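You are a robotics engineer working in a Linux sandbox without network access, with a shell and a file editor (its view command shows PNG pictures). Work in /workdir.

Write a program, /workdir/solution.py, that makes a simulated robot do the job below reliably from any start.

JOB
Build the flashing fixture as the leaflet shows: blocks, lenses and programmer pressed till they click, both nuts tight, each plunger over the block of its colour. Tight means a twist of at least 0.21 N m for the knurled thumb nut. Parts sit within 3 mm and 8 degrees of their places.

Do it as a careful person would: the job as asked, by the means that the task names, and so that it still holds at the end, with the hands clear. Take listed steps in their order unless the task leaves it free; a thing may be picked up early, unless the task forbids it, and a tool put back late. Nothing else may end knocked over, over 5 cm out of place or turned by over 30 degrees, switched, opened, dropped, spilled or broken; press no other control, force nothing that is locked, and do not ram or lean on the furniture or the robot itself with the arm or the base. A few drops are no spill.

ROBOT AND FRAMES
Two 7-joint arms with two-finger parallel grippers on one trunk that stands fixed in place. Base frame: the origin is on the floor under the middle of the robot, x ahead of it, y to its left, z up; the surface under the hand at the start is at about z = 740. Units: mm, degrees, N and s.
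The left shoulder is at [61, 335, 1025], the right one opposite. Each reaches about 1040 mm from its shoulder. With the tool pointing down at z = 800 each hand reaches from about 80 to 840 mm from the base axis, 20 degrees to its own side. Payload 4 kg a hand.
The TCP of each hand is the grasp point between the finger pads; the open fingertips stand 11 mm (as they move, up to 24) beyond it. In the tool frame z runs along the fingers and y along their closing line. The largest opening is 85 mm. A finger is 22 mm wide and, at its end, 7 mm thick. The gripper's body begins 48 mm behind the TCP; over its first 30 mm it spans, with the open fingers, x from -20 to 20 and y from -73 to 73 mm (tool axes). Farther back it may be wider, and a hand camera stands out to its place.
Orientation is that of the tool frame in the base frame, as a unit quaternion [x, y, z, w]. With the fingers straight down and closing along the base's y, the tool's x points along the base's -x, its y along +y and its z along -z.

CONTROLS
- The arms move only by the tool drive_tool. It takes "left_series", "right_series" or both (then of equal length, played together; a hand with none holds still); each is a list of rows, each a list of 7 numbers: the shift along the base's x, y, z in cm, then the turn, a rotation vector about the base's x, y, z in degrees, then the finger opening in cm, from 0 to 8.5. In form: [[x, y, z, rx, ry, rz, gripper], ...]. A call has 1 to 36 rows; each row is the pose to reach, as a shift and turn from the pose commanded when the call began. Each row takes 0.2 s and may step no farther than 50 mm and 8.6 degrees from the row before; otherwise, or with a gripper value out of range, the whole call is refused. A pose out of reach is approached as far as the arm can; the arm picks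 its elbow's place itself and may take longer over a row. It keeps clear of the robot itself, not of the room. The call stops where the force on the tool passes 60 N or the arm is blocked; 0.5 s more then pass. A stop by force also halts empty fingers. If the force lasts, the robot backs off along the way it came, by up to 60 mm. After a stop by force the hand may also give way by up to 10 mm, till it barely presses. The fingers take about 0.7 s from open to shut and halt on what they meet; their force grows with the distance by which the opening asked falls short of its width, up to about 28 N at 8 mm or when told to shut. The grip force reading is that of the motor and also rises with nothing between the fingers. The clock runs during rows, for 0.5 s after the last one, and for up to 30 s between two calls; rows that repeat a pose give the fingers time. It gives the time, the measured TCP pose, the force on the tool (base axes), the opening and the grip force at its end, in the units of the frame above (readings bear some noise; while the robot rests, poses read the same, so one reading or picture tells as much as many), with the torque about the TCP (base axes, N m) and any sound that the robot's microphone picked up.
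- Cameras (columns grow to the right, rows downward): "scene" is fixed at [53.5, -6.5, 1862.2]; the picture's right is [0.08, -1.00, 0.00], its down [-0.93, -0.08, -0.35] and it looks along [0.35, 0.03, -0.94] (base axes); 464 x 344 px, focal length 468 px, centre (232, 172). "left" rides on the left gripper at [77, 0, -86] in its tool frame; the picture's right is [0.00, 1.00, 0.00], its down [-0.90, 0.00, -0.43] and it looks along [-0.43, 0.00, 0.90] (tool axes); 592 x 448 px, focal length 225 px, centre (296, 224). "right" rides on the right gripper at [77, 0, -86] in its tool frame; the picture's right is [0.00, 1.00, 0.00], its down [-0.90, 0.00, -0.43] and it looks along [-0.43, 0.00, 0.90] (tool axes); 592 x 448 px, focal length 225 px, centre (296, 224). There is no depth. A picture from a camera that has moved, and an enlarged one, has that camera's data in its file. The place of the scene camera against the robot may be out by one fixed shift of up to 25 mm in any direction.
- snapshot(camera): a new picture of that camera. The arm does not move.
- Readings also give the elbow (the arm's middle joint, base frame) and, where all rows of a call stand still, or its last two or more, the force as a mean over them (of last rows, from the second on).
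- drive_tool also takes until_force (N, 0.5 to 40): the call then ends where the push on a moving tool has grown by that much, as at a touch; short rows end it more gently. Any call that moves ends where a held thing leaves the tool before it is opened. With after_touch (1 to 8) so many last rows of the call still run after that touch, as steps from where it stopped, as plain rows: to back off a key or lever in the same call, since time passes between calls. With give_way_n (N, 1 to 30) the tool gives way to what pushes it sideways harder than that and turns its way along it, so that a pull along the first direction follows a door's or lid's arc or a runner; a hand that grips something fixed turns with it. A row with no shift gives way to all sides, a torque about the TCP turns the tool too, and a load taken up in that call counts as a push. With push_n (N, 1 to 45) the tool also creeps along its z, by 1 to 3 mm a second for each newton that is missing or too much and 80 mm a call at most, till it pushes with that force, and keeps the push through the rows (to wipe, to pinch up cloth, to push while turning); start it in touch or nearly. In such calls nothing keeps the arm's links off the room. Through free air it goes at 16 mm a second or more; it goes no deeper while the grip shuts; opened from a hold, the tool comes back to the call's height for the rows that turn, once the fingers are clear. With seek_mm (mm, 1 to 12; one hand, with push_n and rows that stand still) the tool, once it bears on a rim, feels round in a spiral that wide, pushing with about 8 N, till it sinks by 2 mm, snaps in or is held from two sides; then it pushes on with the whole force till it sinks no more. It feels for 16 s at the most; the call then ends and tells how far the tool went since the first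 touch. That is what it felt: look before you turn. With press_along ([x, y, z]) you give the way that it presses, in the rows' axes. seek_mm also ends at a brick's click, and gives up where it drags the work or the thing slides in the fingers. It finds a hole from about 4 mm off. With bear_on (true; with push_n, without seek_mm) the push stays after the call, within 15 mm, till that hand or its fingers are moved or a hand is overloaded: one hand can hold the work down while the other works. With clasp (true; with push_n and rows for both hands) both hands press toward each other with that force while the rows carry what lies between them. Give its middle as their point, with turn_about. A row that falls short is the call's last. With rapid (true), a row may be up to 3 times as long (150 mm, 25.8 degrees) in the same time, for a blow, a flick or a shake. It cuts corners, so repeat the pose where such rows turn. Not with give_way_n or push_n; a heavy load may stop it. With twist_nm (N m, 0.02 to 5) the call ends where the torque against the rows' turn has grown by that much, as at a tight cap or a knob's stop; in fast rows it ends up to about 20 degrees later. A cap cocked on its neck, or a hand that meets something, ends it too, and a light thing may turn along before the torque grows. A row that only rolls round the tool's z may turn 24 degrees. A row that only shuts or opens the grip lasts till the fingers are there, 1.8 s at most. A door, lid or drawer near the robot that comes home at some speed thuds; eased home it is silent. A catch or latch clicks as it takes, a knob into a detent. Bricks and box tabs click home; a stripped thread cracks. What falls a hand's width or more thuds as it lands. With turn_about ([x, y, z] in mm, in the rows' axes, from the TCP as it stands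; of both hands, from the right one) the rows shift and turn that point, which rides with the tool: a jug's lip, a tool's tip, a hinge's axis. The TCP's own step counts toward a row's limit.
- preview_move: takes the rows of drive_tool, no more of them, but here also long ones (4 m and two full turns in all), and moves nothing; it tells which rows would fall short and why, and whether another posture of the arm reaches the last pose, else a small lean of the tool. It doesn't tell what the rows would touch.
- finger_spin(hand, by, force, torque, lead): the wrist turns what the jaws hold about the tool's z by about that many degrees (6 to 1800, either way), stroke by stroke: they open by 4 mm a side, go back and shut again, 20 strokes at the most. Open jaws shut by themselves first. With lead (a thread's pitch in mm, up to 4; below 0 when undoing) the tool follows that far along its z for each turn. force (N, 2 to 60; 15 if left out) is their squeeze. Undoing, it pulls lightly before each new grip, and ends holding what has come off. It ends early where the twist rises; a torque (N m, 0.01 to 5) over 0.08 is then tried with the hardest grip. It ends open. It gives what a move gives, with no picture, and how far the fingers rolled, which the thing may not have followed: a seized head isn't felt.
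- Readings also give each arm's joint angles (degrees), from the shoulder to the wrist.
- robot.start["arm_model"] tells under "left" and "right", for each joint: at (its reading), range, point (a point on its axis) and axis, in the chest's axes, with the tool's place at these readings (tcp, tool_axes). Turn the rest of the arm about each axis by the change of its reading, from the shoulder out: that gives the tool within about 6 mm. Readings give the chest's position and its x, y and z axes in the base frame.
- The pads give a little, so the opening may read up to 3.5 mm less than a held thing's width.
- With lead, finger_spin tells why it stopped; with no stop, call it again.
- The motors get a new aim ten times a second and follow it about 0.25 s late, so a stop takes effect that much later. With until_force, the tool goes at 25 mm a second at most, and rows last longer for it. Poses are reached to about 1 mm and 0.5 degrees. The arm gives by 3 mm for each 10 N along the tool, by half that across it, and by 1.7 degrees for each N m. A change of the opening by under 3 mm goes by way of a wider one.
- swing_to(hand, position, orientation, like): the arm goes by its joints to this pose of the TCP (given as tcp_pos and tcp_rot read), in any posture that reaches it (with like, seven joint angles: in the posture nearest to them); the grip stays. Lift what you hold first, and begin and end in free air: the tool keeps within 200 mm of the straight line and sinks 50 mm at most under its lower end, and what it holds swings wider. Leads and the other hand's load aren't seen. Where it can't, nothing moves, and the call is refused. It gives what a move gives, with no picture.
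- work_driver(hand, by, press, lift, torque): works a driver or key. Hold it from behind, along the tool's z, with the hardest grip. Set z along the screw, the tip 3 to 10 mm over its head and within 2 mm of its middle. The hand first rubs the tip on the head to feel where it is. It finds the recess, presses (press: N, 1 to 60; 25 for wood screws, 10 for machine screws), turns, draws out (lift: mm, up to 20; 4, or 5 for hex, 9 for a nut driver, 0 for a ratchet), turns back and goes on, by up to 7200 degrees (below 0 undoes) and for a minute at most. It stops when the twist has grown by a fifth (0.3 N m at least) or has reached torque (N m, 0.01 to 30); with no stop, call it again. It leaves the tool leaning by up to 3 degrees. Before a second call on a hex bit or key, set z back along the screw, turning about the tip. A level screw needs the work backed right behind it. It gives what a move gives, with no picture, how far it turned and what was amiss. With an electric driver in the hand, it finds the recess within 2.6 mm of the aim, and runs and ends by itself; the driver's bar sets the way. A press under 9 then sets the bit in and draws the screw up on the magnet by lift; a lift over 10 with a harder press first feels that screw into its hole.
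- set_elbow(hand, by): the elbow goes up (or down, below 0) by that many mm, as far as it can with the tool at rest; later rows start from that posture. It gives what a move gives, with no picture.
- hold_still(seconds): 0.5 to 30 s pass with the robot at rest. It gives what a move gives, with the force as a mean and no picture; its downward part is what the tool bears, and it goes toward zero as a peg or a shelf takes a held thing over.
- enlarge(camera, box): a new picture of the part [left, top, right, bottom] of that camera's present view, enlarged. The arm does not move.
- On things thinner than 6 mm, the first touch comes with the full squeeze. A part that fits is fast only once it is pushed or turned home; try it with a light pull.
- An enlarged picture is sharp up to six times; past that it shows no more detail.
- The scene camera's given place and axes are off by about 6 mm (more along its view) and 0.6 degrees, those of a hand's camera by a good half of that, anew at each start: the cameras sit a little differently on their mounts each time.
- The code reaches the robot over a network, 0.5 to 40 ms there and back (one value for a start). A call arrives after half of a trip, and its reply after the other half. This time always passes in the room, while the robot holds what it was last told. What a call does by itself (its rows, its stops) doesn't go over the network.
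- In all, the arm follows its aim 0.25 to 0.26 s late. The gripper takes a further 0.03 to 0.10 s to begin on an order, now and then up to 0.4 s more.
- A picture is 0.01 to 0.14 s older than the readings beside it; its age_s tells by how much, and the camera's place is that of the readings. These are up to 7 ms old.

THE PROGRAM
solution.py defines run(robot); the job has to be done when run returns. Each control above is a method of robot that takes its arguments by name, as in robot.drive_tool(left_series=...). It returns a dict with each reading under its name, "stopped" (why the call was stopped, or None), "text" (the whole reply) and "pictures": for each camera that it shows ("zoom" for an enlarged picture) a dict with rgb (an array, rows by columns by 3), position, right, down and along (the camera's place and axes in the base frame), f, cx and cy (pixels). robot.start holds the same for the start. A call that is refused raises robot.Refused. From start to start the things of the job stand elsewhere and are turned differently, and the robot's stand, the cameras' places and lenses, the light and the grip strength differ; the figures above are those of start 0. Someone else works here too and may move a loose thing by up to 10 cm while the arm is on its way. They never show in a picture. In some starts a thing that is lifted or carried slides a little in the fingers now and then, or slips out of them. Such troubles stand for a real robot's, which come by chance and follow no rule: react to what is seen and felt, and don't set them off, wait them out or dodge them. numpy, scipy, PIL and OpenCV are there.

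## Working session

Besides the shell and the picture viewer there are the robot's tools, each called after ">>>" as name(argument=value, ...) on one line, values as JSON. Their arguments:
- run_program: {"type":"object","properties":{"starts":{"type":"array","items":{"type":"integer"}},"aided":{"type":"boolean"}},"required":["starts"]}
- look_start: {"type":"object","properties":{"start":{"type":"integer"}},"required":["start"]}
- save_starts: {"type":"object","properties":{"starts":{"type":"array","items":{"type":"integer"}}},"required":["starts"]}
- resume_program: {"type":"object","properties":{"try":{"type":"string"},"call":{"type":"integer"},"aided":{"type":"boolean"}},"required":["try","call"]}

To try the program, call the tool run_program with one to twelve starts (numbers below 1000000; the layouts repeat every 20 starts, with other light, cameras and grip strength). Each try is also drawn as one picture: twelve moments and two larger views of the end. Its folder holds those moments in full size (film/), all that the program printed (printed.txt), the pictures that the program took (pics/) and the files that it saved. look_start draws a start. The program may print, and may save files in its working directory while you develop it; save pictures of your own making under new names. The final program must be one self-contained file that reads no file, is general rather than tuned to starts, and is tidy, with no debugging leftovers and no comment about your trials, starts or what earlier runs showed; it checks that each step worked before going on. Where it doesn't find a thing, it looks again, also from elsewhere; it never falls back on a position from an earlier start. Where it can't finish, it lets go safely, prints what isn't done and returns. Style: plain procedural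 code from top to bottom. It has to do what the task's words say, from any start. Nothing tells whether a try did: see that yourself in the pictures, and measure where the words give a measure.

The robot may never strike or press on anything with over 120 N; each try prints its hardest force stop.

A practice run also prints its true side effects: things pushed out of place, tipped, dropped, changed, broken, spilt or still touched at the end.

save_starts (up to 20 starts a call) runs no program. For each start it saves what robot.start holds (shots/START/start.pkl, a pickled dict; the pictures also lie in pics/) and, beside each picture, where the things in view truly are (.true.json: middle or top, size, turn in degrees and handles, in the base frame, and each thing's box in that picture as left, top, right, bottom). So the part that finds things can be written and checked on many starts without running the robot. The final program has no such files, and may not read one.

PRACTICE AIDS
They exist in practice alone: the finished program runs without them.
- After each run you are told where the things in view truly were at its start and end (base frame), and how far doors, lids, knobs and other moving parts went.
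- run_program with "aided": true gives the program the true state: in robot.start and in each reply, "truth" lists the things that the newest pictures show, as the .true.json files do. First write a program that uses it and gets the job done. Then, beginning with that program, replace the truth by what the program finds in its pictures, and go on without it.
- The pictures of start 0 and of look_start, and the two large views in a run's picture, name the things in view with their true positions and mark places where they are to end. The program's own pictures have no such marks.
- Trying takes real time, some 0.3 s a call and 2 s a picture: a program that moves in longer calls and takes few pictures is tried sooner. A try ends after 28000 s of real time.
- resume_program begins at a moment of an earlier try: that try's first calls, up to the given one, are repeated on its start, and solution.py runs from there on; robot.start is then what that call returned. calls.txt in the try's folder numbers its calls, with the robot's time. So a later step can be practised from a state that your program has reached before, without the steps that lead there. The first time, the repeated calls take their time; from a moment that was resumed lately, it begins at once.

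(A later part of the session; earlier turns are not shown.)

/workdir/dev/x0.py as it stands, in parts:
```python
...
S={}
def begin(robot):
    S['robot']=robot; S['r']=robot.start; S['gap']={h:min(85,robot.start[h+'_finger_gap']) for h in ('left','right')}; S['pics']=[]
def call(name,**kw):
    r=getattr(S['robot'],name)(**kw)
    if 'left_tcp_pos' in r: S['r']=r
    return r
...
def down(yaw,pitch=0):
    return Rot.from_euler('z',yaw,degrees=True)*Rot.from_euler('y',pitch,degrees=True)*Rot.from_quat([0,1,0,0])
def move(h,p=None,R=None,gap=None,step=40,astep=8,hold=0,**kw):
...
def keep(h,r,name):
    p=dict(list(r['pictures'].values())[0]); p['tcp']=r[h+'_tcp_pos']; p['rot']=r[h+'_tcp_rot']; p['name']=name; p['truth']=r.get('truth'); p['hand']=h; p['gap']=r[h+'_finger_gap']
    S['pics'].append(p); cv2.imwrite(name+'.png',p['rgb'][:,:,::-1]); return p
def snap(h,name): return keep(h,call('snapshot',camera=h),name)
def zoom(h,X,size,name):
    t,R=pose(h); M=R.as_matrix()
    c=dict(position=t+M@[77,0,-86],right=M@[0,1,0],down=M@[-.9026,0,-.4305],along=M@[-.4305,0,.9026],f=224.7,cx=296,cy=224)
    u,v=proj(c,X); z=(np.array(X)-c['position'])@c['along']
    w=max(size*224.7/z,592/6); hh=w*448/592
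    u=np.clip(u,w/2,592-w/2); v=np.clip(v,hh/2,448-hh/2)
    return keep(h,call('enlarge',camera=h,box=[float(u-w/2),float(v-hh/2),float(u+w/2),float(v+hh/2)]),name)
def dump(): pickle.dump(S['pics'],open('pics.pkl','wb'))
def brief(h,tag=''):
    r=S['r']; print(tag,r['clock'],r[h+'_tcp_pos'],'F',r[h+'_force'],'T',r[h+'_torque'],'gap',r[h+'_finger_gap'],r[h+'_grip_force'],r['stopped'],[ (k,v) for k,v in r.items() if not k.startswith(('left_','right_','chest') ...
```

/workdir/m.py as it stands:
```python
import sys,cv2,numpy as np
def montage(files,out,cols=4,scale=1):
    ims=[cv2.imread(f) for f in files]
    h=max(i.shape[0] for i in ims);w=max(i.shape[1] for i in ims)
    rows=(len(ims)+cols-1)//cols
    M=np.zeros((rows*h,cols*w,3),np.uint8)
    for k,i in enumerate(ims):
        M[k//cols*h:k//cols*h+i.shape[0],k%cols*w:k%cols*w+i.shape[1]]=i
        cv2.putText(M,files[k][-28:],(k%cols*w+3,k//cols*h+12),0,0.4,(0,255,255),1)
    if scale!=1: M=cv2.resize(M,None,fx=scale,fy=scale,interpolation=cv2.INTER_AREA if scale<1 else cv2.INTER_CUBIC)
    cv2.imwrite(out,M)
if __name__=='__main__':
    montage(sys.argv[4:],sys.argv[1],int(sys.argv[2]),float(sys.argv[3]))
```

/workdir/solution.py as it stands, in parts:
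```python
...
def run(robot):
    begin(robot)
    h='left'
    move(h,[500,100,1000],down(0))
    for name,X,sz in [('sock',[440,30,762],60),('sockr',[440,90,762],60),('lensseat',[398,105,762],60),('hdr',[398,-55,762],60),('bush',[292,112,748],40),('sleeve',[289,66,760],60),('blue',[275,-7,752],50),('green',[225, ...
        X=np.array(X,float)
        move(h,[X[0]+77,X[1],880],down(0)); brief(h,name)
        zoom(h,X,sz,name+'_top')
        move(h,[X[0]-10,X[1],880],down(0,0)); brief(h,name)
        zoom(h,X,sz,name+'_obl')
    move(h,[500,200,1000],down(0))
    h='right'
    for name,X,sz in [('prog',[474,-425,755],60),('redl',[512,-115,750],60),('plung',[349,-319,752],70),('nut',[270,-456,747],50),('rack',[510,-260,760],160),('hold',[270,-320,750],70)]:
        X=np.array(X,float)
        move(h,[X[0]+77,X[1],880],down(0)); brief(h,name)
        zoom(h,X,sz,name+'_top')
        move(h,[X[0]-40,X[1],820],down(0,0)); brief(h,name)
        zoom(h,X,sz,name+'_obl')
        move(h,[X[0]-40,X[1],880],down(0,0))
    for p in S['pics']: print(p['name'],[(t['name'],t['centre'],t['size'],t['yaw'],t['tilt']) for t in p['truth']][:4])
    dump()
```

View /workdir/a.png

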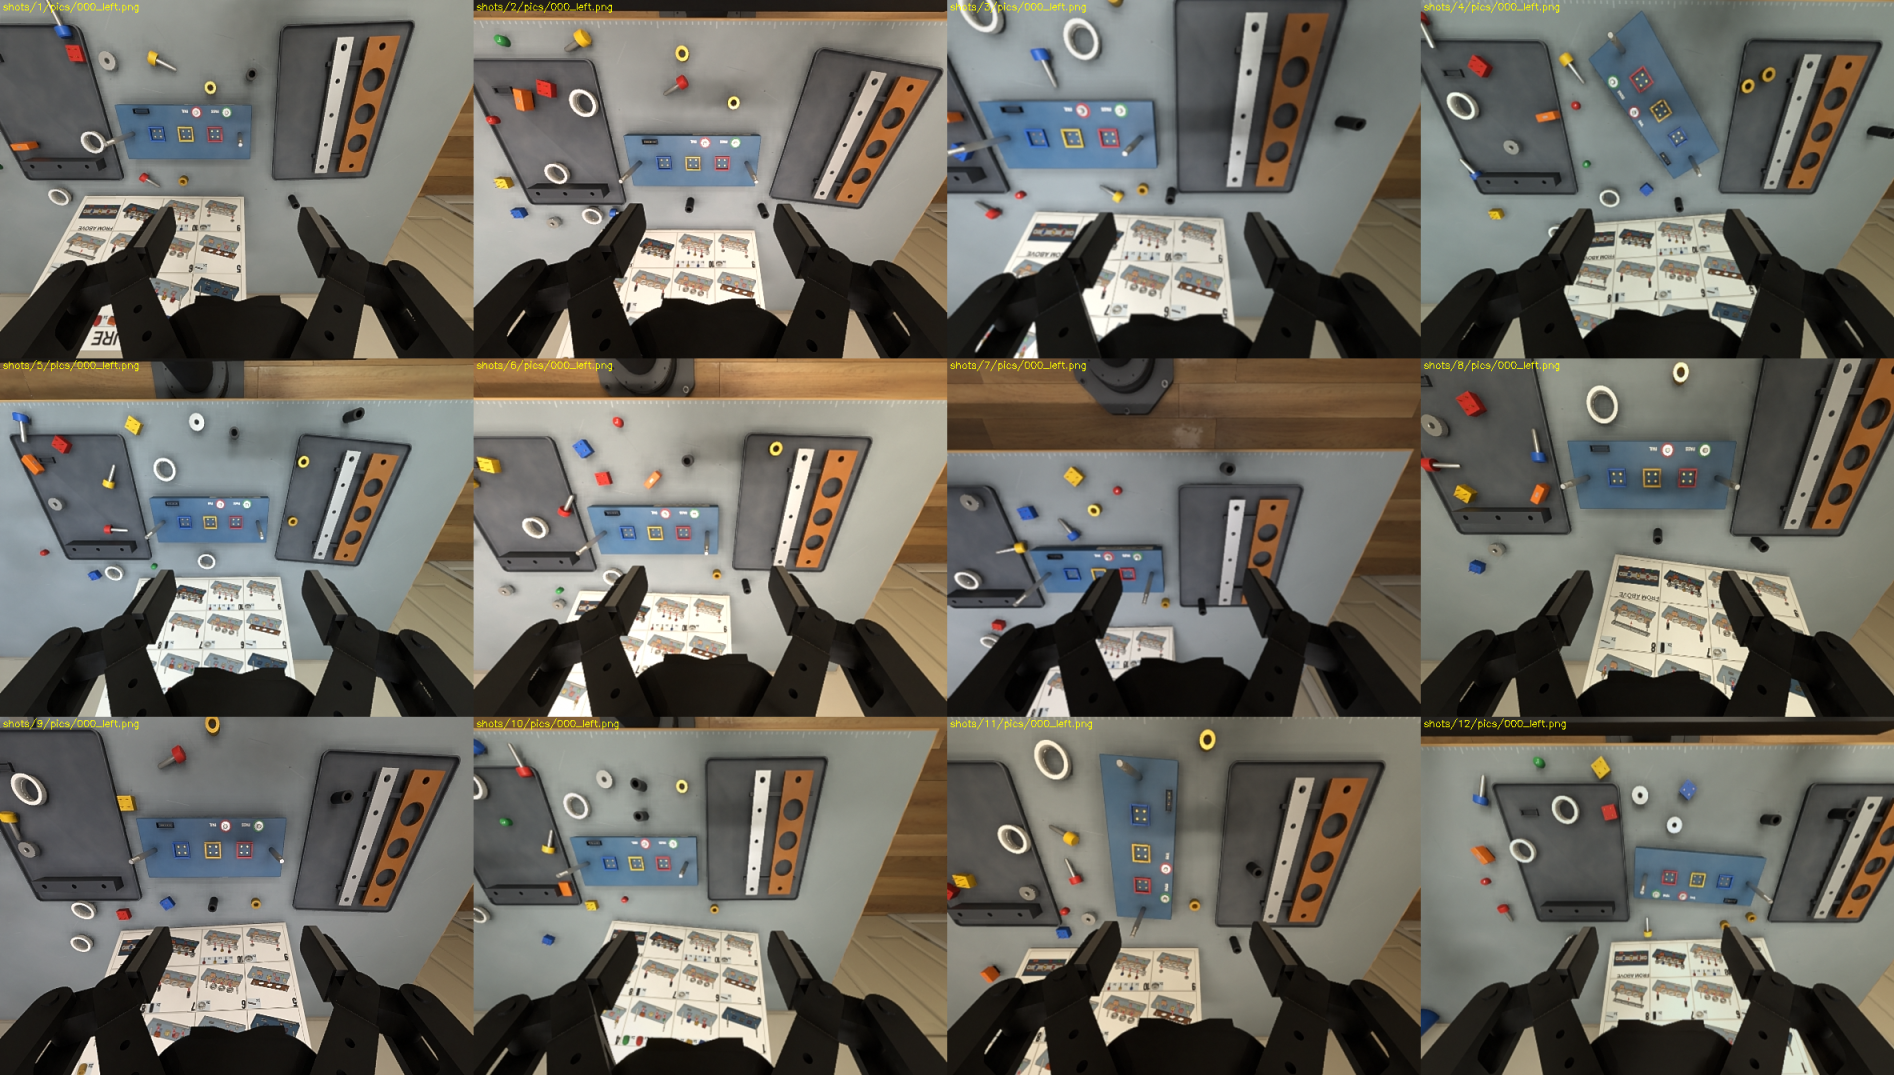

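View /workdir/b.png

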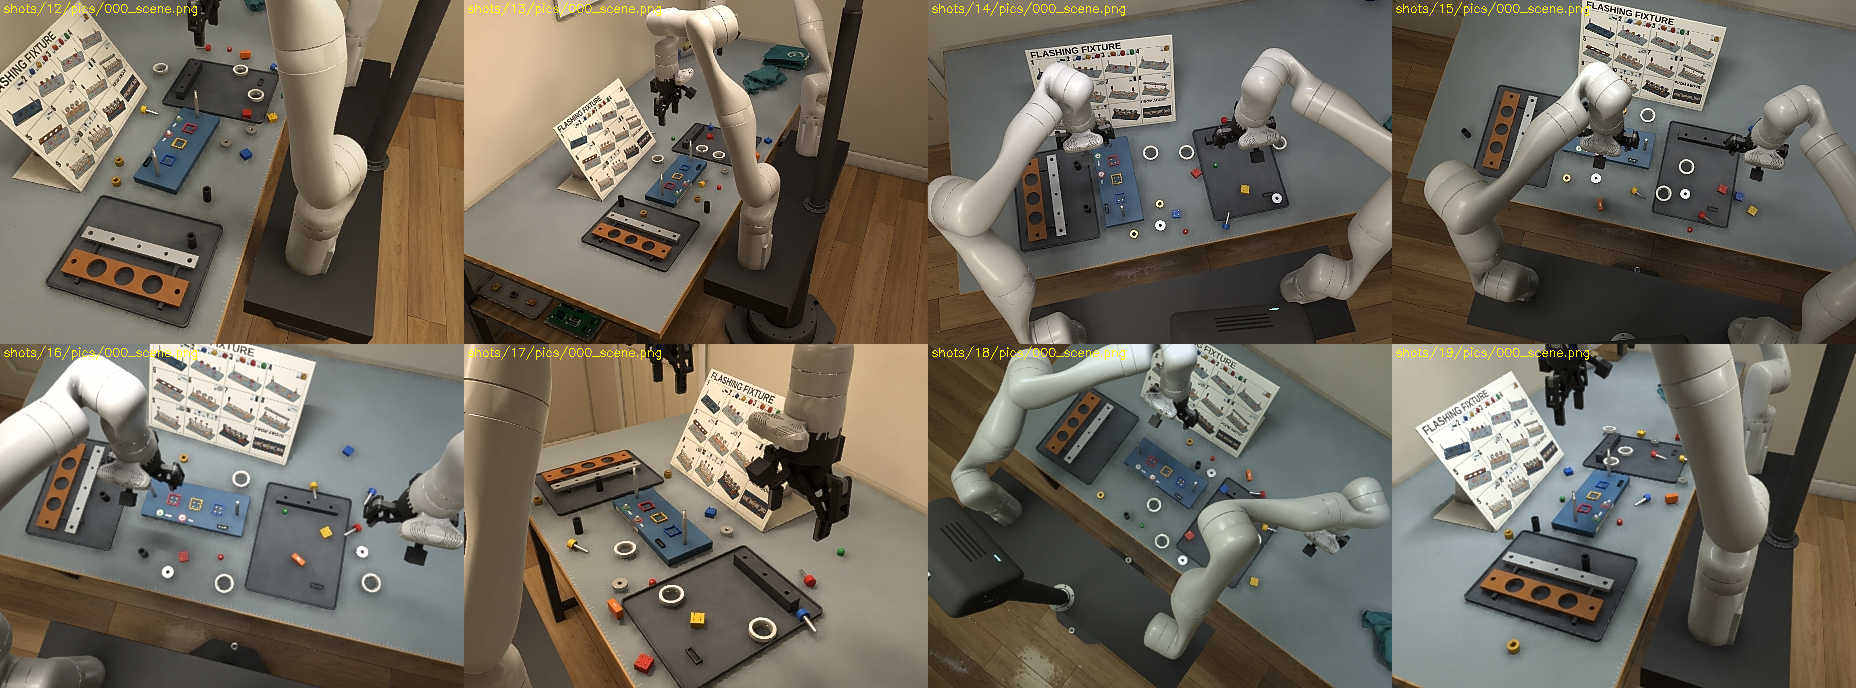

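```bash
cd /workdir; for f in dev/x0.py solution.py; do sed -i "s/p\['tcp'\]=r\[h/p['tcp']=S['r'][h/; s/p\['rot'\]=r\[h/p['rot']=S['r'][h/; s/p\['gap'\]=r\[h/p['gap']=S['r'][h/" $f; done; sed -i "s/for t in p\['truth'\]\]\[:4\]/for t in (p['truth'] or [])][:4]/" solution.py
```

```text
(no output)
```

>>> run_program(starts=[0], aided=true)

```text
start 0: the program ran to its end; ended at 61 s after 68 calls; force stops 0; side effects: none; picture: runs/005_start0/film.png
truly, at the start (base frame, mm): blue fixture base middle [440.0, 30.0, 798.0], turned -90.0 degrees; brown nest plate middle [405.0, 387.0, 760.0], turned 0.0 degrees; silver bridge bar middle [405.0, 317.0, 761.0], turned 0.0 degrees; short brass bush middle [380.0, 495.0, 748.0], turned 174.0 degrees; long black sleeve middle [227.0, 119.0, 760.0], turned 140.0 degrees; short brass bush middle [292.0, 112.0, 748.0], turned 152.0 degrees; long black sleeve middle [289.0, 66.0, 760.0], turned 140.0 degrees; white nest ring middle [297.0, -96.0, 748.0], turned -105.0 degrees; red plunger middle [349.0, -319.0, 752.0], turned 75.0 degrees; white nest ring middle [562.0, -113.0, 748.0], turned 82.0 degrees; yellow plunger middle [537.0, -46.0, 748.0], turned 24.0 degrees; white nest ring middle [592.0, -360.0, 748.0], turned -139.0 degrees; blue plunger middle [260.0, -315.0, 756.0], turned 42.0 degrees; knurled thumb nut middle [232.0, -380.0, 747.0], turned -69.0 degrees; knurled thumb nut middle [270.0, -456.0, 747.0], turned -136.0 degrees; red probe block middle [344.0, -207.0, 756.0], turned 68.0 degrees
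truly, at the end (base frame, mm): blue fixture base middle [440.0, 30.0, 798.0], turned -90.0 degrees; brown nest plate middle [405.0, 387.0, 760.0], turned 0.0 degrees; silver bridge bar middle [405.0, 317.0, 761.0], turned 0.0 degrees; short brass bush middle [380.0, 495.0, 748.0], turned 174.0 degrees; long black sleeve middle [227.0, 119.0, 760.0], turned 140.0 degrees; short brass bush middle [292.0, 112.0, 748.0], turned 152.0 degrees; long black sleeve middle [289.0, 66.0, 760.0], turned 140.0 degrees; white nest ring middle [297.0, -96.0, 748.0], turned -105.0 degrees; red plunger middle [349.0, -319.0, 752.0], turned 75.0 degrees; white nest ring middle [562.0, -113.0, 748.0], turned 82.0 degrees; yellow plunger middle [537.0, -46.0, 748.0], turned 24.0 degrees; white nest ring middle [592.0, -360.0, 748.0], turned -139.0 degrees; blue plunger middle [260.0, -315.0, 756.0], turned 42.0 degrees; knurled thumb nut middle [232.0, -380.0, 747.0], turned -69.0 degrees; knurled thumb nut middle [270.0, -456.0, 747.0], turned -136.0 degrees; red probe block middle [344.0, -207.0, 756.0], turned 68.0 degrees
 174.0, 0)]
plung_top [('blue fixture base', [440.0, 30.0, 798.0], [280.0, 116.0, 116.0], -90.0, 0), ('brown nest plate', [405.0, 387.0, 760.0], [260.0, 54.0, 8.0], 0.0, 0), ('silver bridge bar', [405.0, 317.0, 761.0], [260.0, 28.0, 10.0], 0.0, 0), ('short brass bush', [380.0, 495.0, 748.0], [22.0, 22.0, 16.0], 174.0, 0)]
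plung_obl [('blue fixture base', [440.0, 30.0, 798.0], [280.0, 116.0, 116.0], -90.0, 0), ('brown nest plate', [405.0, 387.0, 760.0], [260.0, 54.0, 8.0], 0.0, 0), ('silver bridge bar', [405.0, 317.0, 761.0], [260.0, 28.0, 10.0], 0.0, 0), ('short brass bush', [380.0, 495.0, 748.0], [22.0, 22.0, 16.0], 174.0, 0)]
nut_top [('blue fixture base', [440.0, 30.0, 798.0], [280.0, 116.0, 116.0], -90.0, 0), ('brown nest plate', [405.0, 387.0, 760.0], [260.0, 54.0, 8.0], 0.0, 0), ('silver bridge bar', [405.0, 317.0, 761.0], [260.0, 28.0, 10.0], 0.0, 0), ('short brass bush', [380.0, 495.0, 748.0], [22.0, 22.0, 16.0], 174.0, 0)]
nut_obl [('blue fixture base', [440.0, 30.0, 798.0], [280.0, 116.0, 116.0], -90.0, 0), ('brown nest plate', [405.0, 387.0, 760.0], [260.0, 54.0, 8.0], 0.0, 0), ('silver bridge bar', [405.0, 317.0, 761.0], [260.0, 28.0, 10.0], 0.0, 0), ('short brass bush', [380.0, 495.0, 748.0], [22.0, 22.0, 16.0], 174.0, 0)]
rack_top [('blue fixture base', [440.0, 30.0, 798.0], [280.0, 116.0, 116.0], -90.0, 0), ('brown nest plate', [405.0, 387.0, 760.0], [260.0, 54.0, 8.0], 0.0, 0), ('silver bridge bar', [405.0, 317.0, 761.0], [260.0, 28.0, 10.0], 0.0, 0), ('short brass bush', [380.0, 495.0, 748.0], [22.0, 22.0, 16.0], 174.0, 0)]
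rack_obl [('blue fixture base', [440.0, 30.0, 798.0], [280.0, 116.0, 116.0], -90.0, 0), ('brown nest plate', [405.0, 387.0, 760.0], [260.0, 54.0, 8.0], 0.0, 0), ('silver bridge bar', [405.0, 317.0, 761.0], [260.0, 28.0, 10.0], 0.0, 0), ('short brass bush', [380.0, 495.0, 748.0], [22.0, 22.0, 16.0], 174.0, 0)]
hold_top [('blue fixture base', [440.0, 30.0, 798.0], [280.0, 116.0, 116.0], -90.0, 0), ('brown nest plate', [405.0, 387.0, 760.0], [260.0, 54.0, 8.0], 0.0, 0), ('silver bridge bar', [405.0, 317.0, 761.0], [260.0, 28.0, 10.0], 0.0, 0), ('short brass bush', [380.0, 495.0, 748.0], [22.0, 22.0, 16.0], 174.0, 0)]
hold_obl [('blue fixture base', [440.0, 30.0, 798.0], [280.0, 116.0, 116.0], -90.0, 0), ('brown nest plate', [405.0, 387.0, 760.0], [260.0, 54.0, 8.0], 0.0, 0), ('silver bridge bar', [405.0, 317.0, 761.0], [260.0, 28.0, 10.0], 0.0, 0), ('short brass bush', [380.0, 495.0, 748.0], [22.0, 22.0, 16.0], 174.0, 0)]
```

```bash
cd /workdir; d=$(ls -d runs/* | tail -1); cut -c1-200 $d/printed.txt | head -70; python3 m.py a.png 5 0.66 $d/*_top.png; python3 m.py b.png 5 0.66 $d/*_obl.png
```

```text
sock 2.3 [515.6, 29.5, 879.6] F [-0.5, -0.1, -0.5] T [0.02, -0.01, 0.0] gap 85.1 0.0 None [("left joints allow a turn about the tool's z of", [70.0, -360.0])]
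sock 3.5 [429.7, 30.1, 880.2] F [0.6, -0.1, -0.2] T [-0.04, -0.03, 0.01] gap 85.1 0.0 None [("left joints allow a turn about the tool's z of", [90.0, -360.0])]
sockr 4.7 [517.8, 89.7, 879.6] F [0.4, -0.3, -0.2] T [0.06, -0.02, -0.01] gap 85.1 0.0 None [("left joints allow a turn about the tool's z of", [70.0, -360.0])]
sockr 5.9 [429.7, 90.2, 880.9] F [-0.2, 0.5, -0.4] T [-0.05, 0.0, -0.02] gap 85.1 0.0 None [("left joints allow a turn about the tool's z of", [90.0, -360.0])]
lensseat 6.9 [476.0, 105.7, 879.7] F [0.4, 1.0, 0.0] T [0.0, 0.03, -0.04] gap 85.1 0.1 None [("left joints allow a turn about the tool's z of", [80.0, -360.0])]
lensseat 8.1 [387.4, 104.6, 879.6] F [0.3, -1.0, 0.1] T [-0.02, 0.0, 0.0] gap 85.1 0.0 None [("left joints allow a turn about the tool's z of", [100.0, -360.0])]
hdr 9.8 [474.9, -56.0, 878.7] F [0.2, 1.2, 0.2] T [0.03, -0.02, -0.03] gap 85.1 0.1 None [("left joints allow a turn about the tool's z of", [70.0, -350.0])]
hdr 11.1 [388.5, -53.5, 881.0] F [-0.6, 0.3, 0.0] T [0.0, -0.03, 0.0] gap 85.1 0.0 None [("left joints allow a turn about the tool's z of", [90.0, -350.0])]
bush 12.7 [368.5, 110.8, 880.8] F [-0.2, -0.4, -0.3] T [-0.01, 0.05, 0.05] gap 85.1 0.2 None [("left joints allow a turn about the tool's z of", [100.0, -360.0])]
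bush 13.9 [282.6, 112.8, 880.1] F [0.4, 0.4, -0.9] T [0.01, 0.02, -0.01] gap 85.1 0.0 None [("left joints allow a turn about the tool's z of", [130.0, -360.0])]
sleeve 15.1 [365.2, 66.2, 879.1] F [-0.2, -0.6, 0.0] T [-0.01, 0.05, 0.02] gap 85.1 0.1 None [("left joints allow a turn about the tool's z of", [100.0, -360.0])]
sleeve 16.3 [279.0, 66.3, 880.9] F [0.5, 0.3, -0.5] T [-0.02, -0.02, 0.0] gap 85.1 0.1 None [("left joints allow a turn about the tool's z of", [130.0, -350.0])]
blue 17.5 [352.4, -7.7, 879.1] F [0.0, 0.8, 0.8] T [0.02, -0.01, 0.01] gap 85.1 0.0 None [("left joints allow a turn about the tool's z of", [100.0, -360.0])]
blue 18.7 [264.8, -7.4, 880.3] F [0.2, 0.2, 0.4] T [-0.03, -0.03, 0.01] gap 85.1 0.0 None [("left joints allow a turn about the tool's z of", [120.0, -330.0])]
green 19.7 [303.0, -33.8, 880.7] F [-0.3, 0.4, 0.0] T [0.01, -0.02, 0.01] gap 85.1 0.1 None [("left joints allow a turn about the tool's z of", [110.0, -330.0])]
green 20.9 [215.0, -35.6, 879.7] F [0.5, 0.4, 1.1] T [-0.01, -0.06, -0.01] gap 85.1 0.0 None [("left joints allow a turn about the tool's z of", [130.0, -320.0])]
ring 22.5 [374.3, -96.8, 879.6] F [0.1, -1.2, 0.0] T [0.01, -0.01, -0.01] gap 85.1 0.1 None [("left joints allow a turn about the tool's z of", [90.0, -340.0])]
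ring 23.7 [286.7, -95.4, 879.5] F [1.0, 0.3, 0.3] T [-0.01, 0.02, -0.05] gap 85.1 0.1 None [("left joints allow a turn about the tool's z of", [110.0, -320.0])]
prog 27.9 [549.3, -425.3, 880.2] F [0.1, 0.1, 0.8] T [-0.03, 0.03, -0.02] gap 85.2 0.0 None [("right joints allow a turn about the tool's z of", [50.0, -360.0])]
prog 29.3 [434.5, -424.6, 819.8] F [-0.5, -0.3, -0.1] T [0.03, -0.04, -0.03] gap 85.2 0.0 None [("right joints allow a turn about the tool's z of", [70.0, -360.0])]
redl 33.4 [589.9, -114.6, 880.0] F [-0.7, 0.0, 0.0] T [0.0, -0.01, 0.01] gap 85.2 0.1 None [("right joints allow a turn about the tool's z of", [10.0, -360.0])]
redl 35.6 [472.5, -113.5, 819.9] F [0.3, -0.1, 0.6] T [0.01, -0.02, 0.0] gap 85.2 0.2 None [("right joints allow a turn about the tool's z of", [20.0, -360.0])]
plung 38.3 [425.7, -319.4, 879.6] F [0.6, 0.7, -0.3] T [0.01, 0.01, 0.01] gap 85.2 0.0 None [("right joints allow a turn about the tool's z of", [70.0, -360.0])]
plung 39.7 [308.2, -320.0, 819.8] F [-0.2, 0.0, 0.2] T [-0.03, 0.0, 0.0] gap 85.2 0.2 None [("right joints allow a turn about the tool's z of", [80.0, -360.0])]
nut 42.9 [346.3, -454.2, 881.1] F [0.0, 0.2, 0.6] T [0.0, -0.03, 0.01] gap 85.2 0.0 None [("right joints allow a turn about the tool's z of", [100.0, -360.0])]
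nut 48.0 [230.1, -457.1, 819.5] F [-0.9, -0.5, -0.8] T [-0.02, 0.02, 0.01] gap 85.2 0.1 None [("right joints allow a turn about the tool's z of", [0.0, -360.0])]
rack 52.8 [586.7, -261.4, 880.8] F [0.5, -0.2, -0.4] T [-0.01, -0.02, -0.02] gap 85.2 0.1 None [("right joints allow a turn about the tool's z of", [30.0, -360.0])]
rack 55.0 [469.8, -259.6, 819.7] F [0.4, 0.3, -0.4] T [-0.03, -0.04, -0.01] gap 85.2 0.1 None [("right joints allow a turn about the tool's z of", [50.0, -360.0])]
hold 57.4 [347.6, -319.1, 879.9] F [1.1, -0.8, 0.5] T [0.04, -0.01, -0.03] gap 85.2 0.1 None [("right joints allow a turn about the tool's z of", [80.0, -360.0])]
hold 60.0 [269.0, -320.4, 838.9] F [-0.3, -0.1, -0.9] T [0.0, -0.02, -0.01] gap 85.2 0.1 None [('right hand out of reach, approached as far as the arm can', 'row 3 (row 3: joint 4, 7 at its end (1 is 
sock_top [('blue fixture base', [440.0, 30.0, 798.0], [280.0, 116.0, 116.0], -90.0, 0), ('brown nest plate', [405.0, 387.0, 760.0], [260.0, 54.0, 8.0], 0.0, 0), ('silver bridge bar', [405.0, 317.0, 76
sock_obl [('blue fixture base', [440.0, 30.0, 798.0], [280.0, 116.0, 116.0], -90.0, 0), ('brown nest plate', [405.0, 387.0, 760.0], [260.0, 54.0, 8.0], 0.0, 0), ('silver bridge bar', [405.0, 317.0, 76
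sockr_top [('blue fixture base', [440.0, 30.0, 798.0], [280.0, 116.0, 116.0], -90.0, 0), ('brown nest plate', [405.0, 387.0, 760.0], [260.0, 54.0, 8.0], 0.0, 0), ('silver bridge bar', [405.0, 317.0, 7
sockr_obl [('blue fixture base', [440.0, 30.0, 798.0], [280.0, 116.0, 116.0], -90.0, 0), ('brown nest plate', [405.0, 387.0, 760.0], [260.0, 54.0, 8.0], 0.0, 0), ('silver bridge bar', [405.0, 317.0, 7
lensseat_top [('blue fixture base', [440.0, 30.0, 798.0], [280.0, 116.0, 116.0], -90.0, 0), ('brown nest plate', [405.0, 387.0, 760.0], [260.0, 54.0, 8.0], 0.0, 0), ('silver bridge bar', [405.0, 317.0
lensseat_obl [('blue fixture base', [440.0, 30.0, 798.0], [280.0, 116.0, 116.0], -90.0, 0), ('brown nest plate', [405.0, 387.0, 760.0], [260.0, 54.0, 8.0], 0.0, 0), ('silver bridge bar', [405.0, 317.0
hdr_top [('blue fixture base', [440.0, 30.0, 798.0], [280.0, 116.0, 116.0], -90.0, 0), ('brown nest plate', [405.0, 387.0, 760.0], [260.0, 54.0, 8.0], 0.0, 0), ('silver bridge bar', [405.0, 317.0, 761
hdr_obl [('blue fixture base', [440.0, 30.0, 798.0], [280.0, 116.0, 116.0], -90.0, 0), ('brown nest plate', [405.0, 387.0, 760.0], [260.0, 54.0, 8.0], 0.0, 0), ('silver bridge bar', [405.0, 317.0, 761
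bush_top [('blue fixture base', [440.0, 30.0, 798.0], [280.0, 116.0, 116.0], -90.0, 0), ('brown nest plate', [405.0, 387.0, 760.0], [260.0, 54.0, 8.0], 0.0, 0), ('silver bridge bar', [405.0, 317.0, 76
bush_obl [('blue fixture base', [440.0, 30.0, 798.0], [280.0, 116.0, 116.0], -90.0, 0), ('brown nest plate', [405.0, 387.0, 760.0], [260.0, 54.0, 8.0], 0.0, 0), ('silver bridge bar', [405.0, 317.0, 76
sleeve_top [('blue fixture base', [440.0, 30.0, 798.0], [280.0, 116.0, 116.0], -90.0, 0), ('brown nest plate', [405.0, 387.0, 760.0], [260.0, 54.0, 8.0], 0.0, 0), ('silver bridge bar', [405.0, 317.0, 
sleeve_obl [('blue fixture base', [440.0, 30.0, 798.0], [280.0, 116.0, 116.0], -90.0, 0), ('brown nest plate', [405.0, 387.0, 760.0], [260.0, 54.0, 8.0], 0.0, 0), ('silver bridge bar', [405.0, 317.0, 
blue_top [('blue fixture base', [440.0, 30.0, 798.0], [280.0, 116.0, 116.0], -90.0, 0), ('brown nest plate', [405.0, 387.0, 760.0], [260.0, 54.0, 8.0], 0.0, 0), ('silver bridge bar', [405.0, 317.0, 76
blue_obl [('blue fixture base', [440.0, 30.0, 798.0], [280.0, 116.0, 116.0], -90.0, 0), ('brown nest plate', [405.0, 387.0, 760.0], [260.0, 54.0, 8.0], 0.0, 0), ('silver bridge bar', [405.0, 317.0, 76
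green_top [('blue fixture base', [440.0, 30.0, 798.0], [280.0, 116.0, 116.0], -90.0, 0), ('brown nest plate', [405.0, 387.0, 760.0], [260.0, 54.0, 8.0], 0.0, 0), ('silver bridge bar', [405.0, 317.0, 7
green_obl [('blue fixture base', [440.0, 30.0, 798.0], [280.0, 116.0, 116.0], -90.0, 0), ('brown nest plate', [405.0, 387.0, 760.0], [260.0, 54.0, 8.0], 0.0, 0), ('silver bridge bar', [405.0, 317.0, 7
ring_top [('blue fixture base', [440.0, 30.0, 798.0], [280.0, 116.0, 116.0], -90.0, 0), ('brown nest plate', [405.0, 387.0, 760.0], [260.0, 54.0, 8.0], 0.0, 0), ('silver bridge bar', [405.0, 317.0, 76
ring_obl [('blue fixture base', [440.0, 30.0, 798.0], [280.0, 116.0, 116.0], -90.0, 0), ('brown nest plate', [405.0, 387.0, 760.0], [260.0, 54.0, 8.0], 0.0, 0), ('silver bridge bar', [405.0, 317.0, 76
prog_top [('blue fixture base', [440.0, 30.0, 798.0], [280.0, 116.0, 116.0], -90.0, 0), ('brown nest plate', [405.0, 387.0, 760.0], [260.0, 54.0, 8.0], 0.0, 0), ('silver bridge bar', [405.0, 317.0, 76
prog_obl [('blue fixture base', [440.0, 30.0, 798.0], [280.0, 116.0, 116.0], -90.0, 0), ('brown nest plate', [405.0, 387.0, 760.0], [260.0, 54.0, 8.0], 0.0, 0), ('silver bridge bar', [405.0, 317.0, 76
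redl_top [('blue fixture base', [440.0, 30.0, 798.0], [280.0, 116.0, 116.0], -90.0, 0), ('brown nest plate', [405.0, 387.0, 760.0], [260.0, 54.0, 8.0], 0.0, 0), ('silver bridge bar', [405.0, 317.0, 76
redl_obl [('blue fixture base', [440.0, 30.0, 798.0], [280.0, 116.0, 116.0], -90.0, 0), ('brown nest plate', [405.0, 387.0, 760.0], [260.0, 54.0, 8.0], 0.0, 0), ('silver bridge bar', [405.0, 317.0, 76
plung_top [('blue fixture base', [440.0, 30.0, 798.0], [280.0, 116.0, 116.0], -90.0, 0), ('brown nest plate', [405.0, 387.0, 760.0], [260.0, 54.0, 8.0], 0.0, 0), ('silver bridge bar', [405.0, 317.0, 7
plung_obl [('blue fixture base', [440.0, 30.0, 798.0], [280.0, 116.0, 116.0], -90.0, 0), ('brown nest plate', [405.0, 387.0, 760.0], [260.0, 54.0, 8.0], 0.0, 0), ('silver bridge bar', [405.0, 317.0, 7
nut_top [('blue fixture base', [440.0, 30.0, 798.0], [280.0, 116.0, 116.0], -90.0, 0), ('brown nest plate', [405.0, 387.0, 760.0], [260.0, 54.0, 8.0], 0.0, 0), ('silver bridge bar', [405.0, 317.0, 761
nut_obl [('blue fixture base', [440.0, 30.0, 798.0], [280.0, 116.0, 116.0], -90.0, 0), ('brown nest plate', [405.0, 387.0, 760.0], [260.0, 54.0, 8.0], 0.0, 0), ('silver bridge bar', [405.0, 317.0, 761
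rack_top [('blue fixture base', [440.0, 30.0, 798.0], [280.0, 116.0, 116.0], -90.0, 0), ('brown nest plate', [405.0, 387.0, 760.0], [260.0, 54.0, 8.0], 0.0, 0), ('silver bridge bar', [405.0, 317.0, 76
rack_obl [('blue fixture base', [440.0, 30.0, 798.0], [280.0, 116.0, 116.0], -90.0, 0), ('brown nest plate', [405.0, 387.0, 760.0], [260.0, 54.0, 8.0], 0.0, 0), ('silver bridge bar', [405.0, 317.0, 76
hold_top [('blue fixture base', [440.0, 30.0, 798.0], [280.0, 116.0, 116.0], -90.0, 0), ('brown nest plate', [405.0, 387.0, 760.0], [260.0, 54.0, 8.0], 0.0, 0), ('silver bridge bar', [405.0, 317.0, 76
hold_obl [('blue fixture base', [440.0, 30.0, 798.0], [280.0, 116.0, 116.0], -90.0, 0), ('brown nest plate', [405.0, 387.0, 760.0], [260.0, 54.0, 8.0], 0.0, 0), ('silver bridge bar', [405.0, 317.0, 76
```

View /workdir/a.png

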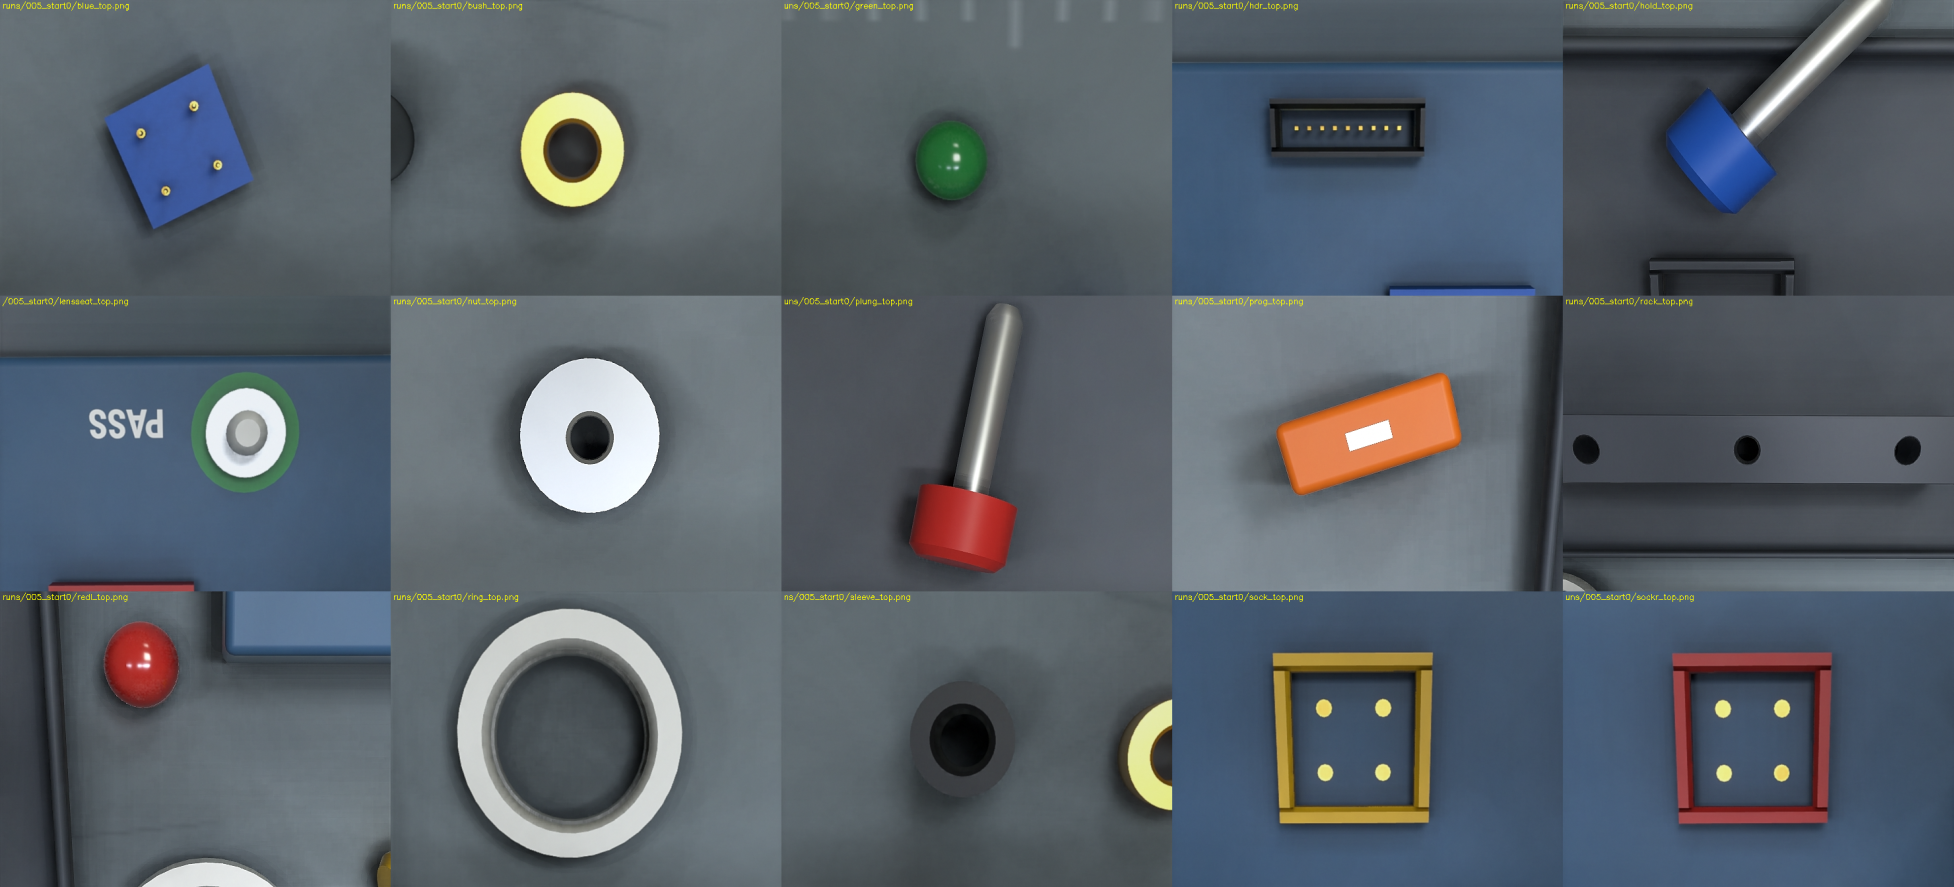

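View /workdir/b.png

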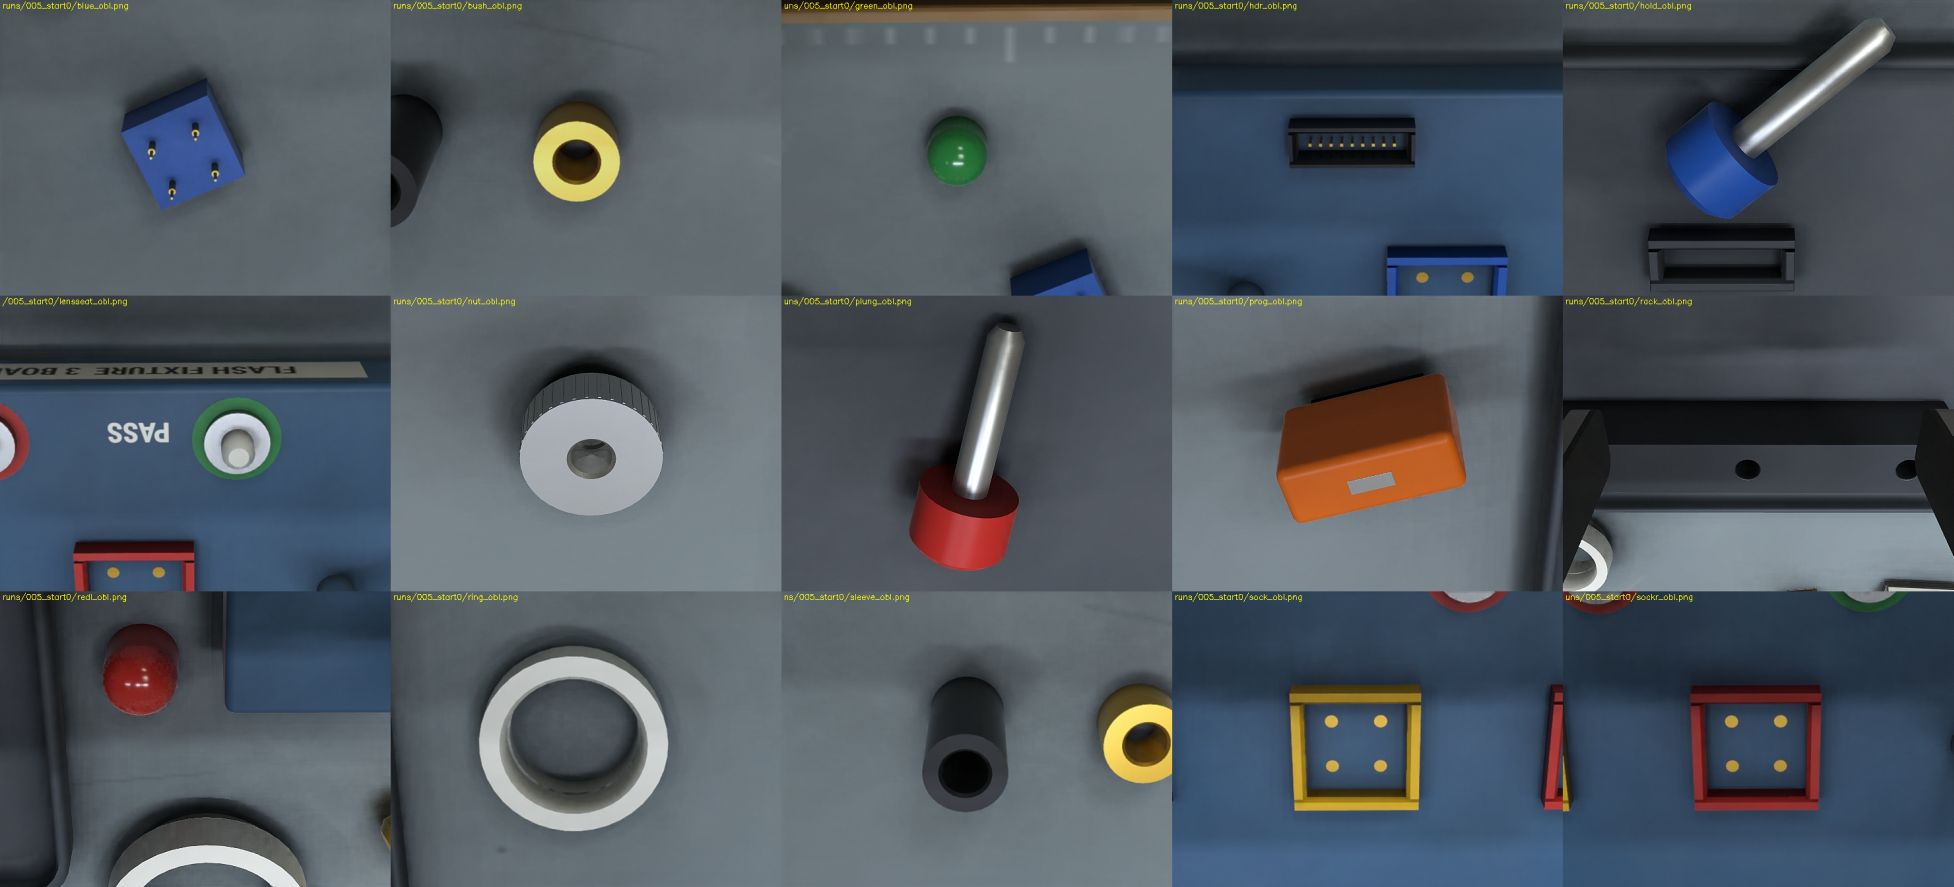

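```bash
cd /workdir; grep 'hold 60' runs/005_start0/printed.txt; python3 -c "
import pickle
P=pickle.load(open('runs/005_start0/pics.pkl','rb'))
print([len(p['truth']) for p in P]); print(set(t['name'] for p in P for t in p['truth']))
print({t['name']:t['size'] for p in P for t in p['truth']})"
```

```text
hold 60.0 [269.0, -320.4, 838.9] F [-0.3, -0.1, -0.9] T [0.0, -0.02, -0.01] gap 85.2 0.1 None [('right hand out of reach, approached as far as the arm can', 'row 3 (row 3: joint 4, 7 at its end (1 is at the shoulder); short by 11.0 mm and 0.0 degrees)'), ("right joints allow a turn about the tool's z of", [10.0, -360.0])]
[16, 16, 16, 16, 16, 16, 16, 16, 16, 16, 16, 16, 16, 16, 16, 16, 16, 16, 16, 16, 16, 16, 16, 16, 16, 16, 16, 16, 16, 16]
{'blue plunger', 'blue fixture base', 'yellow plunger', 'brown nest plate', 'red probe block', 'short brass bush', 'long black sleeve', 'knurled thumb nut', 'red plunger', 'white nest ring', 'silver bridge bar'}
{'blue fixture base': [280.0, 116.0, 116.0], 'brown nest plate': [260.0, 54.0, 8.0], 'silver bridge bar': [260.0, 28.0, 10.0], 'short brass bush': [22.0, 22.0, 16.0], 'long black sleeve': [20.0, 20.0, 40.0], 'white nest ring': [48.0, 48.0, 16.0], 'red plunger': [22.0, 22.0, 52.0], 'yellow plunger': [22.0, 22.0, 52.0], 'blue plunger': [22.0, 22.0, 52.0], 'knurled thumb nut': [30.0, 30.0, 15.0], 'red probe block': [24.0, 24.0, 25.0]}
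```

```bash
cd /workdir
python3 - <<'E'
import json,numpy as np
A={}
for s in range(20):
    for t in json.load(open(f'shots/{s}/pics/000_scene.true.json'))['things']:
        A.setdefault(t['name'],[]).append([*t['centre'],t['yaw'],t['tilt'],s])
for k,v in A.items():
    v=np.array(v); print(k,len(v),v.min(0)[:5],v.max(0)[:5],sorted(set(v[:,4].astype(int).tolist())),sorted(set(v[:,2].astype(int).tolist())))
E
cat dev/x0.py > solution.py; cat >> solution.py <<'E'
def run(robot):
    begin(robot)
    b=[t for t in robot.start['truth'] if 'base' in t['name']][0]
    B=np.array([b['centre'][0],b['centre'][1],760.])
    S['pics'].append(dict(name='truth',truth=robot.start['truth']))
    move('right',[400,-560,1120],down(0))
    for h,s in (('left',1),('right',-1)):
        for x,y in ((397,420),(647,420),(647,140),(397,140)):
            move(h,[x,s*y,1120],down(0)); brief(h)
            keep(h,call('enlarge',camera=h,box=[148,5,444,229]),f'sv_{h}_{x}_{y}')
        snap(h,'full_'+h)
        if h=='left' or B[1]<170:
          for k,(yaw,z,off) in enumerate([(0,960,77),(s*70,900,77),(s*140,900,40)][::1]):
            yaw=yaw*1
            R=down(yaw); p=B+R.apply([1,0,0])*-off; p[2]=z
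            if k==2: p[:2]=B[:2]
            move(h,p,R); brief(h)
            zoom(h,B,230,f'cal_{h}_{k}')
            print(S['r'][h+'_joint angles'])
          move(h,[450,s*200,1050],down(0))
        move(h,[400,s*560,1120],down(0))
    dump()
E
```

```text
blue fixture base 20 [ 436.  -20.  798. -180.    0.] [640. 206. 798. 176.   0.] [0] [798]
brown nest plate 20 [405. 354. 760.  -8.   0.] [605. 559. 760.   3.   0.] [0] [760]
silver bridge bar 20 [400. 284. 761.  -8.   0.] [605. 489. 761.   3.   0.] [0] [761]
short brass bush 40 [ 243.  -33.  748. -179.    0.] [746. 509. 752. 174.   0.] [0] [748, 752]
long black sleeve 40 [ 227.  -92.  760. -171.    0.] [742. 661. 764. 168.   0.] [0] [760, 764]
white nest ring 60 [ 289. -411.  748. -175.    0.] [888. 110. 752. 176.   7.] [0, 1, 7] [748, 750, 752]
red plunger 20 [ 293. -358.  748. -158.   79.] [703. 114. 757. 171.  99.] [79, 92, 95, 98, 99] [748, 752, 754, 756, 757]
yellow plunger 20 [ 228. -417.  748. -175.   79.] [655.  97. 758. 171. 110.] [79, 91, 94, 108, 110] [748, 749, 752, 756, 758]
blue plunger 20 [ 260. -390.  748. -171.   79.] [701.  26. 757. 165. 100.] [79, 92, 94, 99, 100] [748, 752, 754, 755, 756, 757]
knurled thumb nut 40 [ 232. -522.  747. -178.    0.] [776. 205. 752. 179.   3.] [0, 3] [747, 751, 752]
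red probe block 20 [ 273. -443.  752. -169.    0.] [824. 177. 756. 166.   0.] [0] [752, 756]
```

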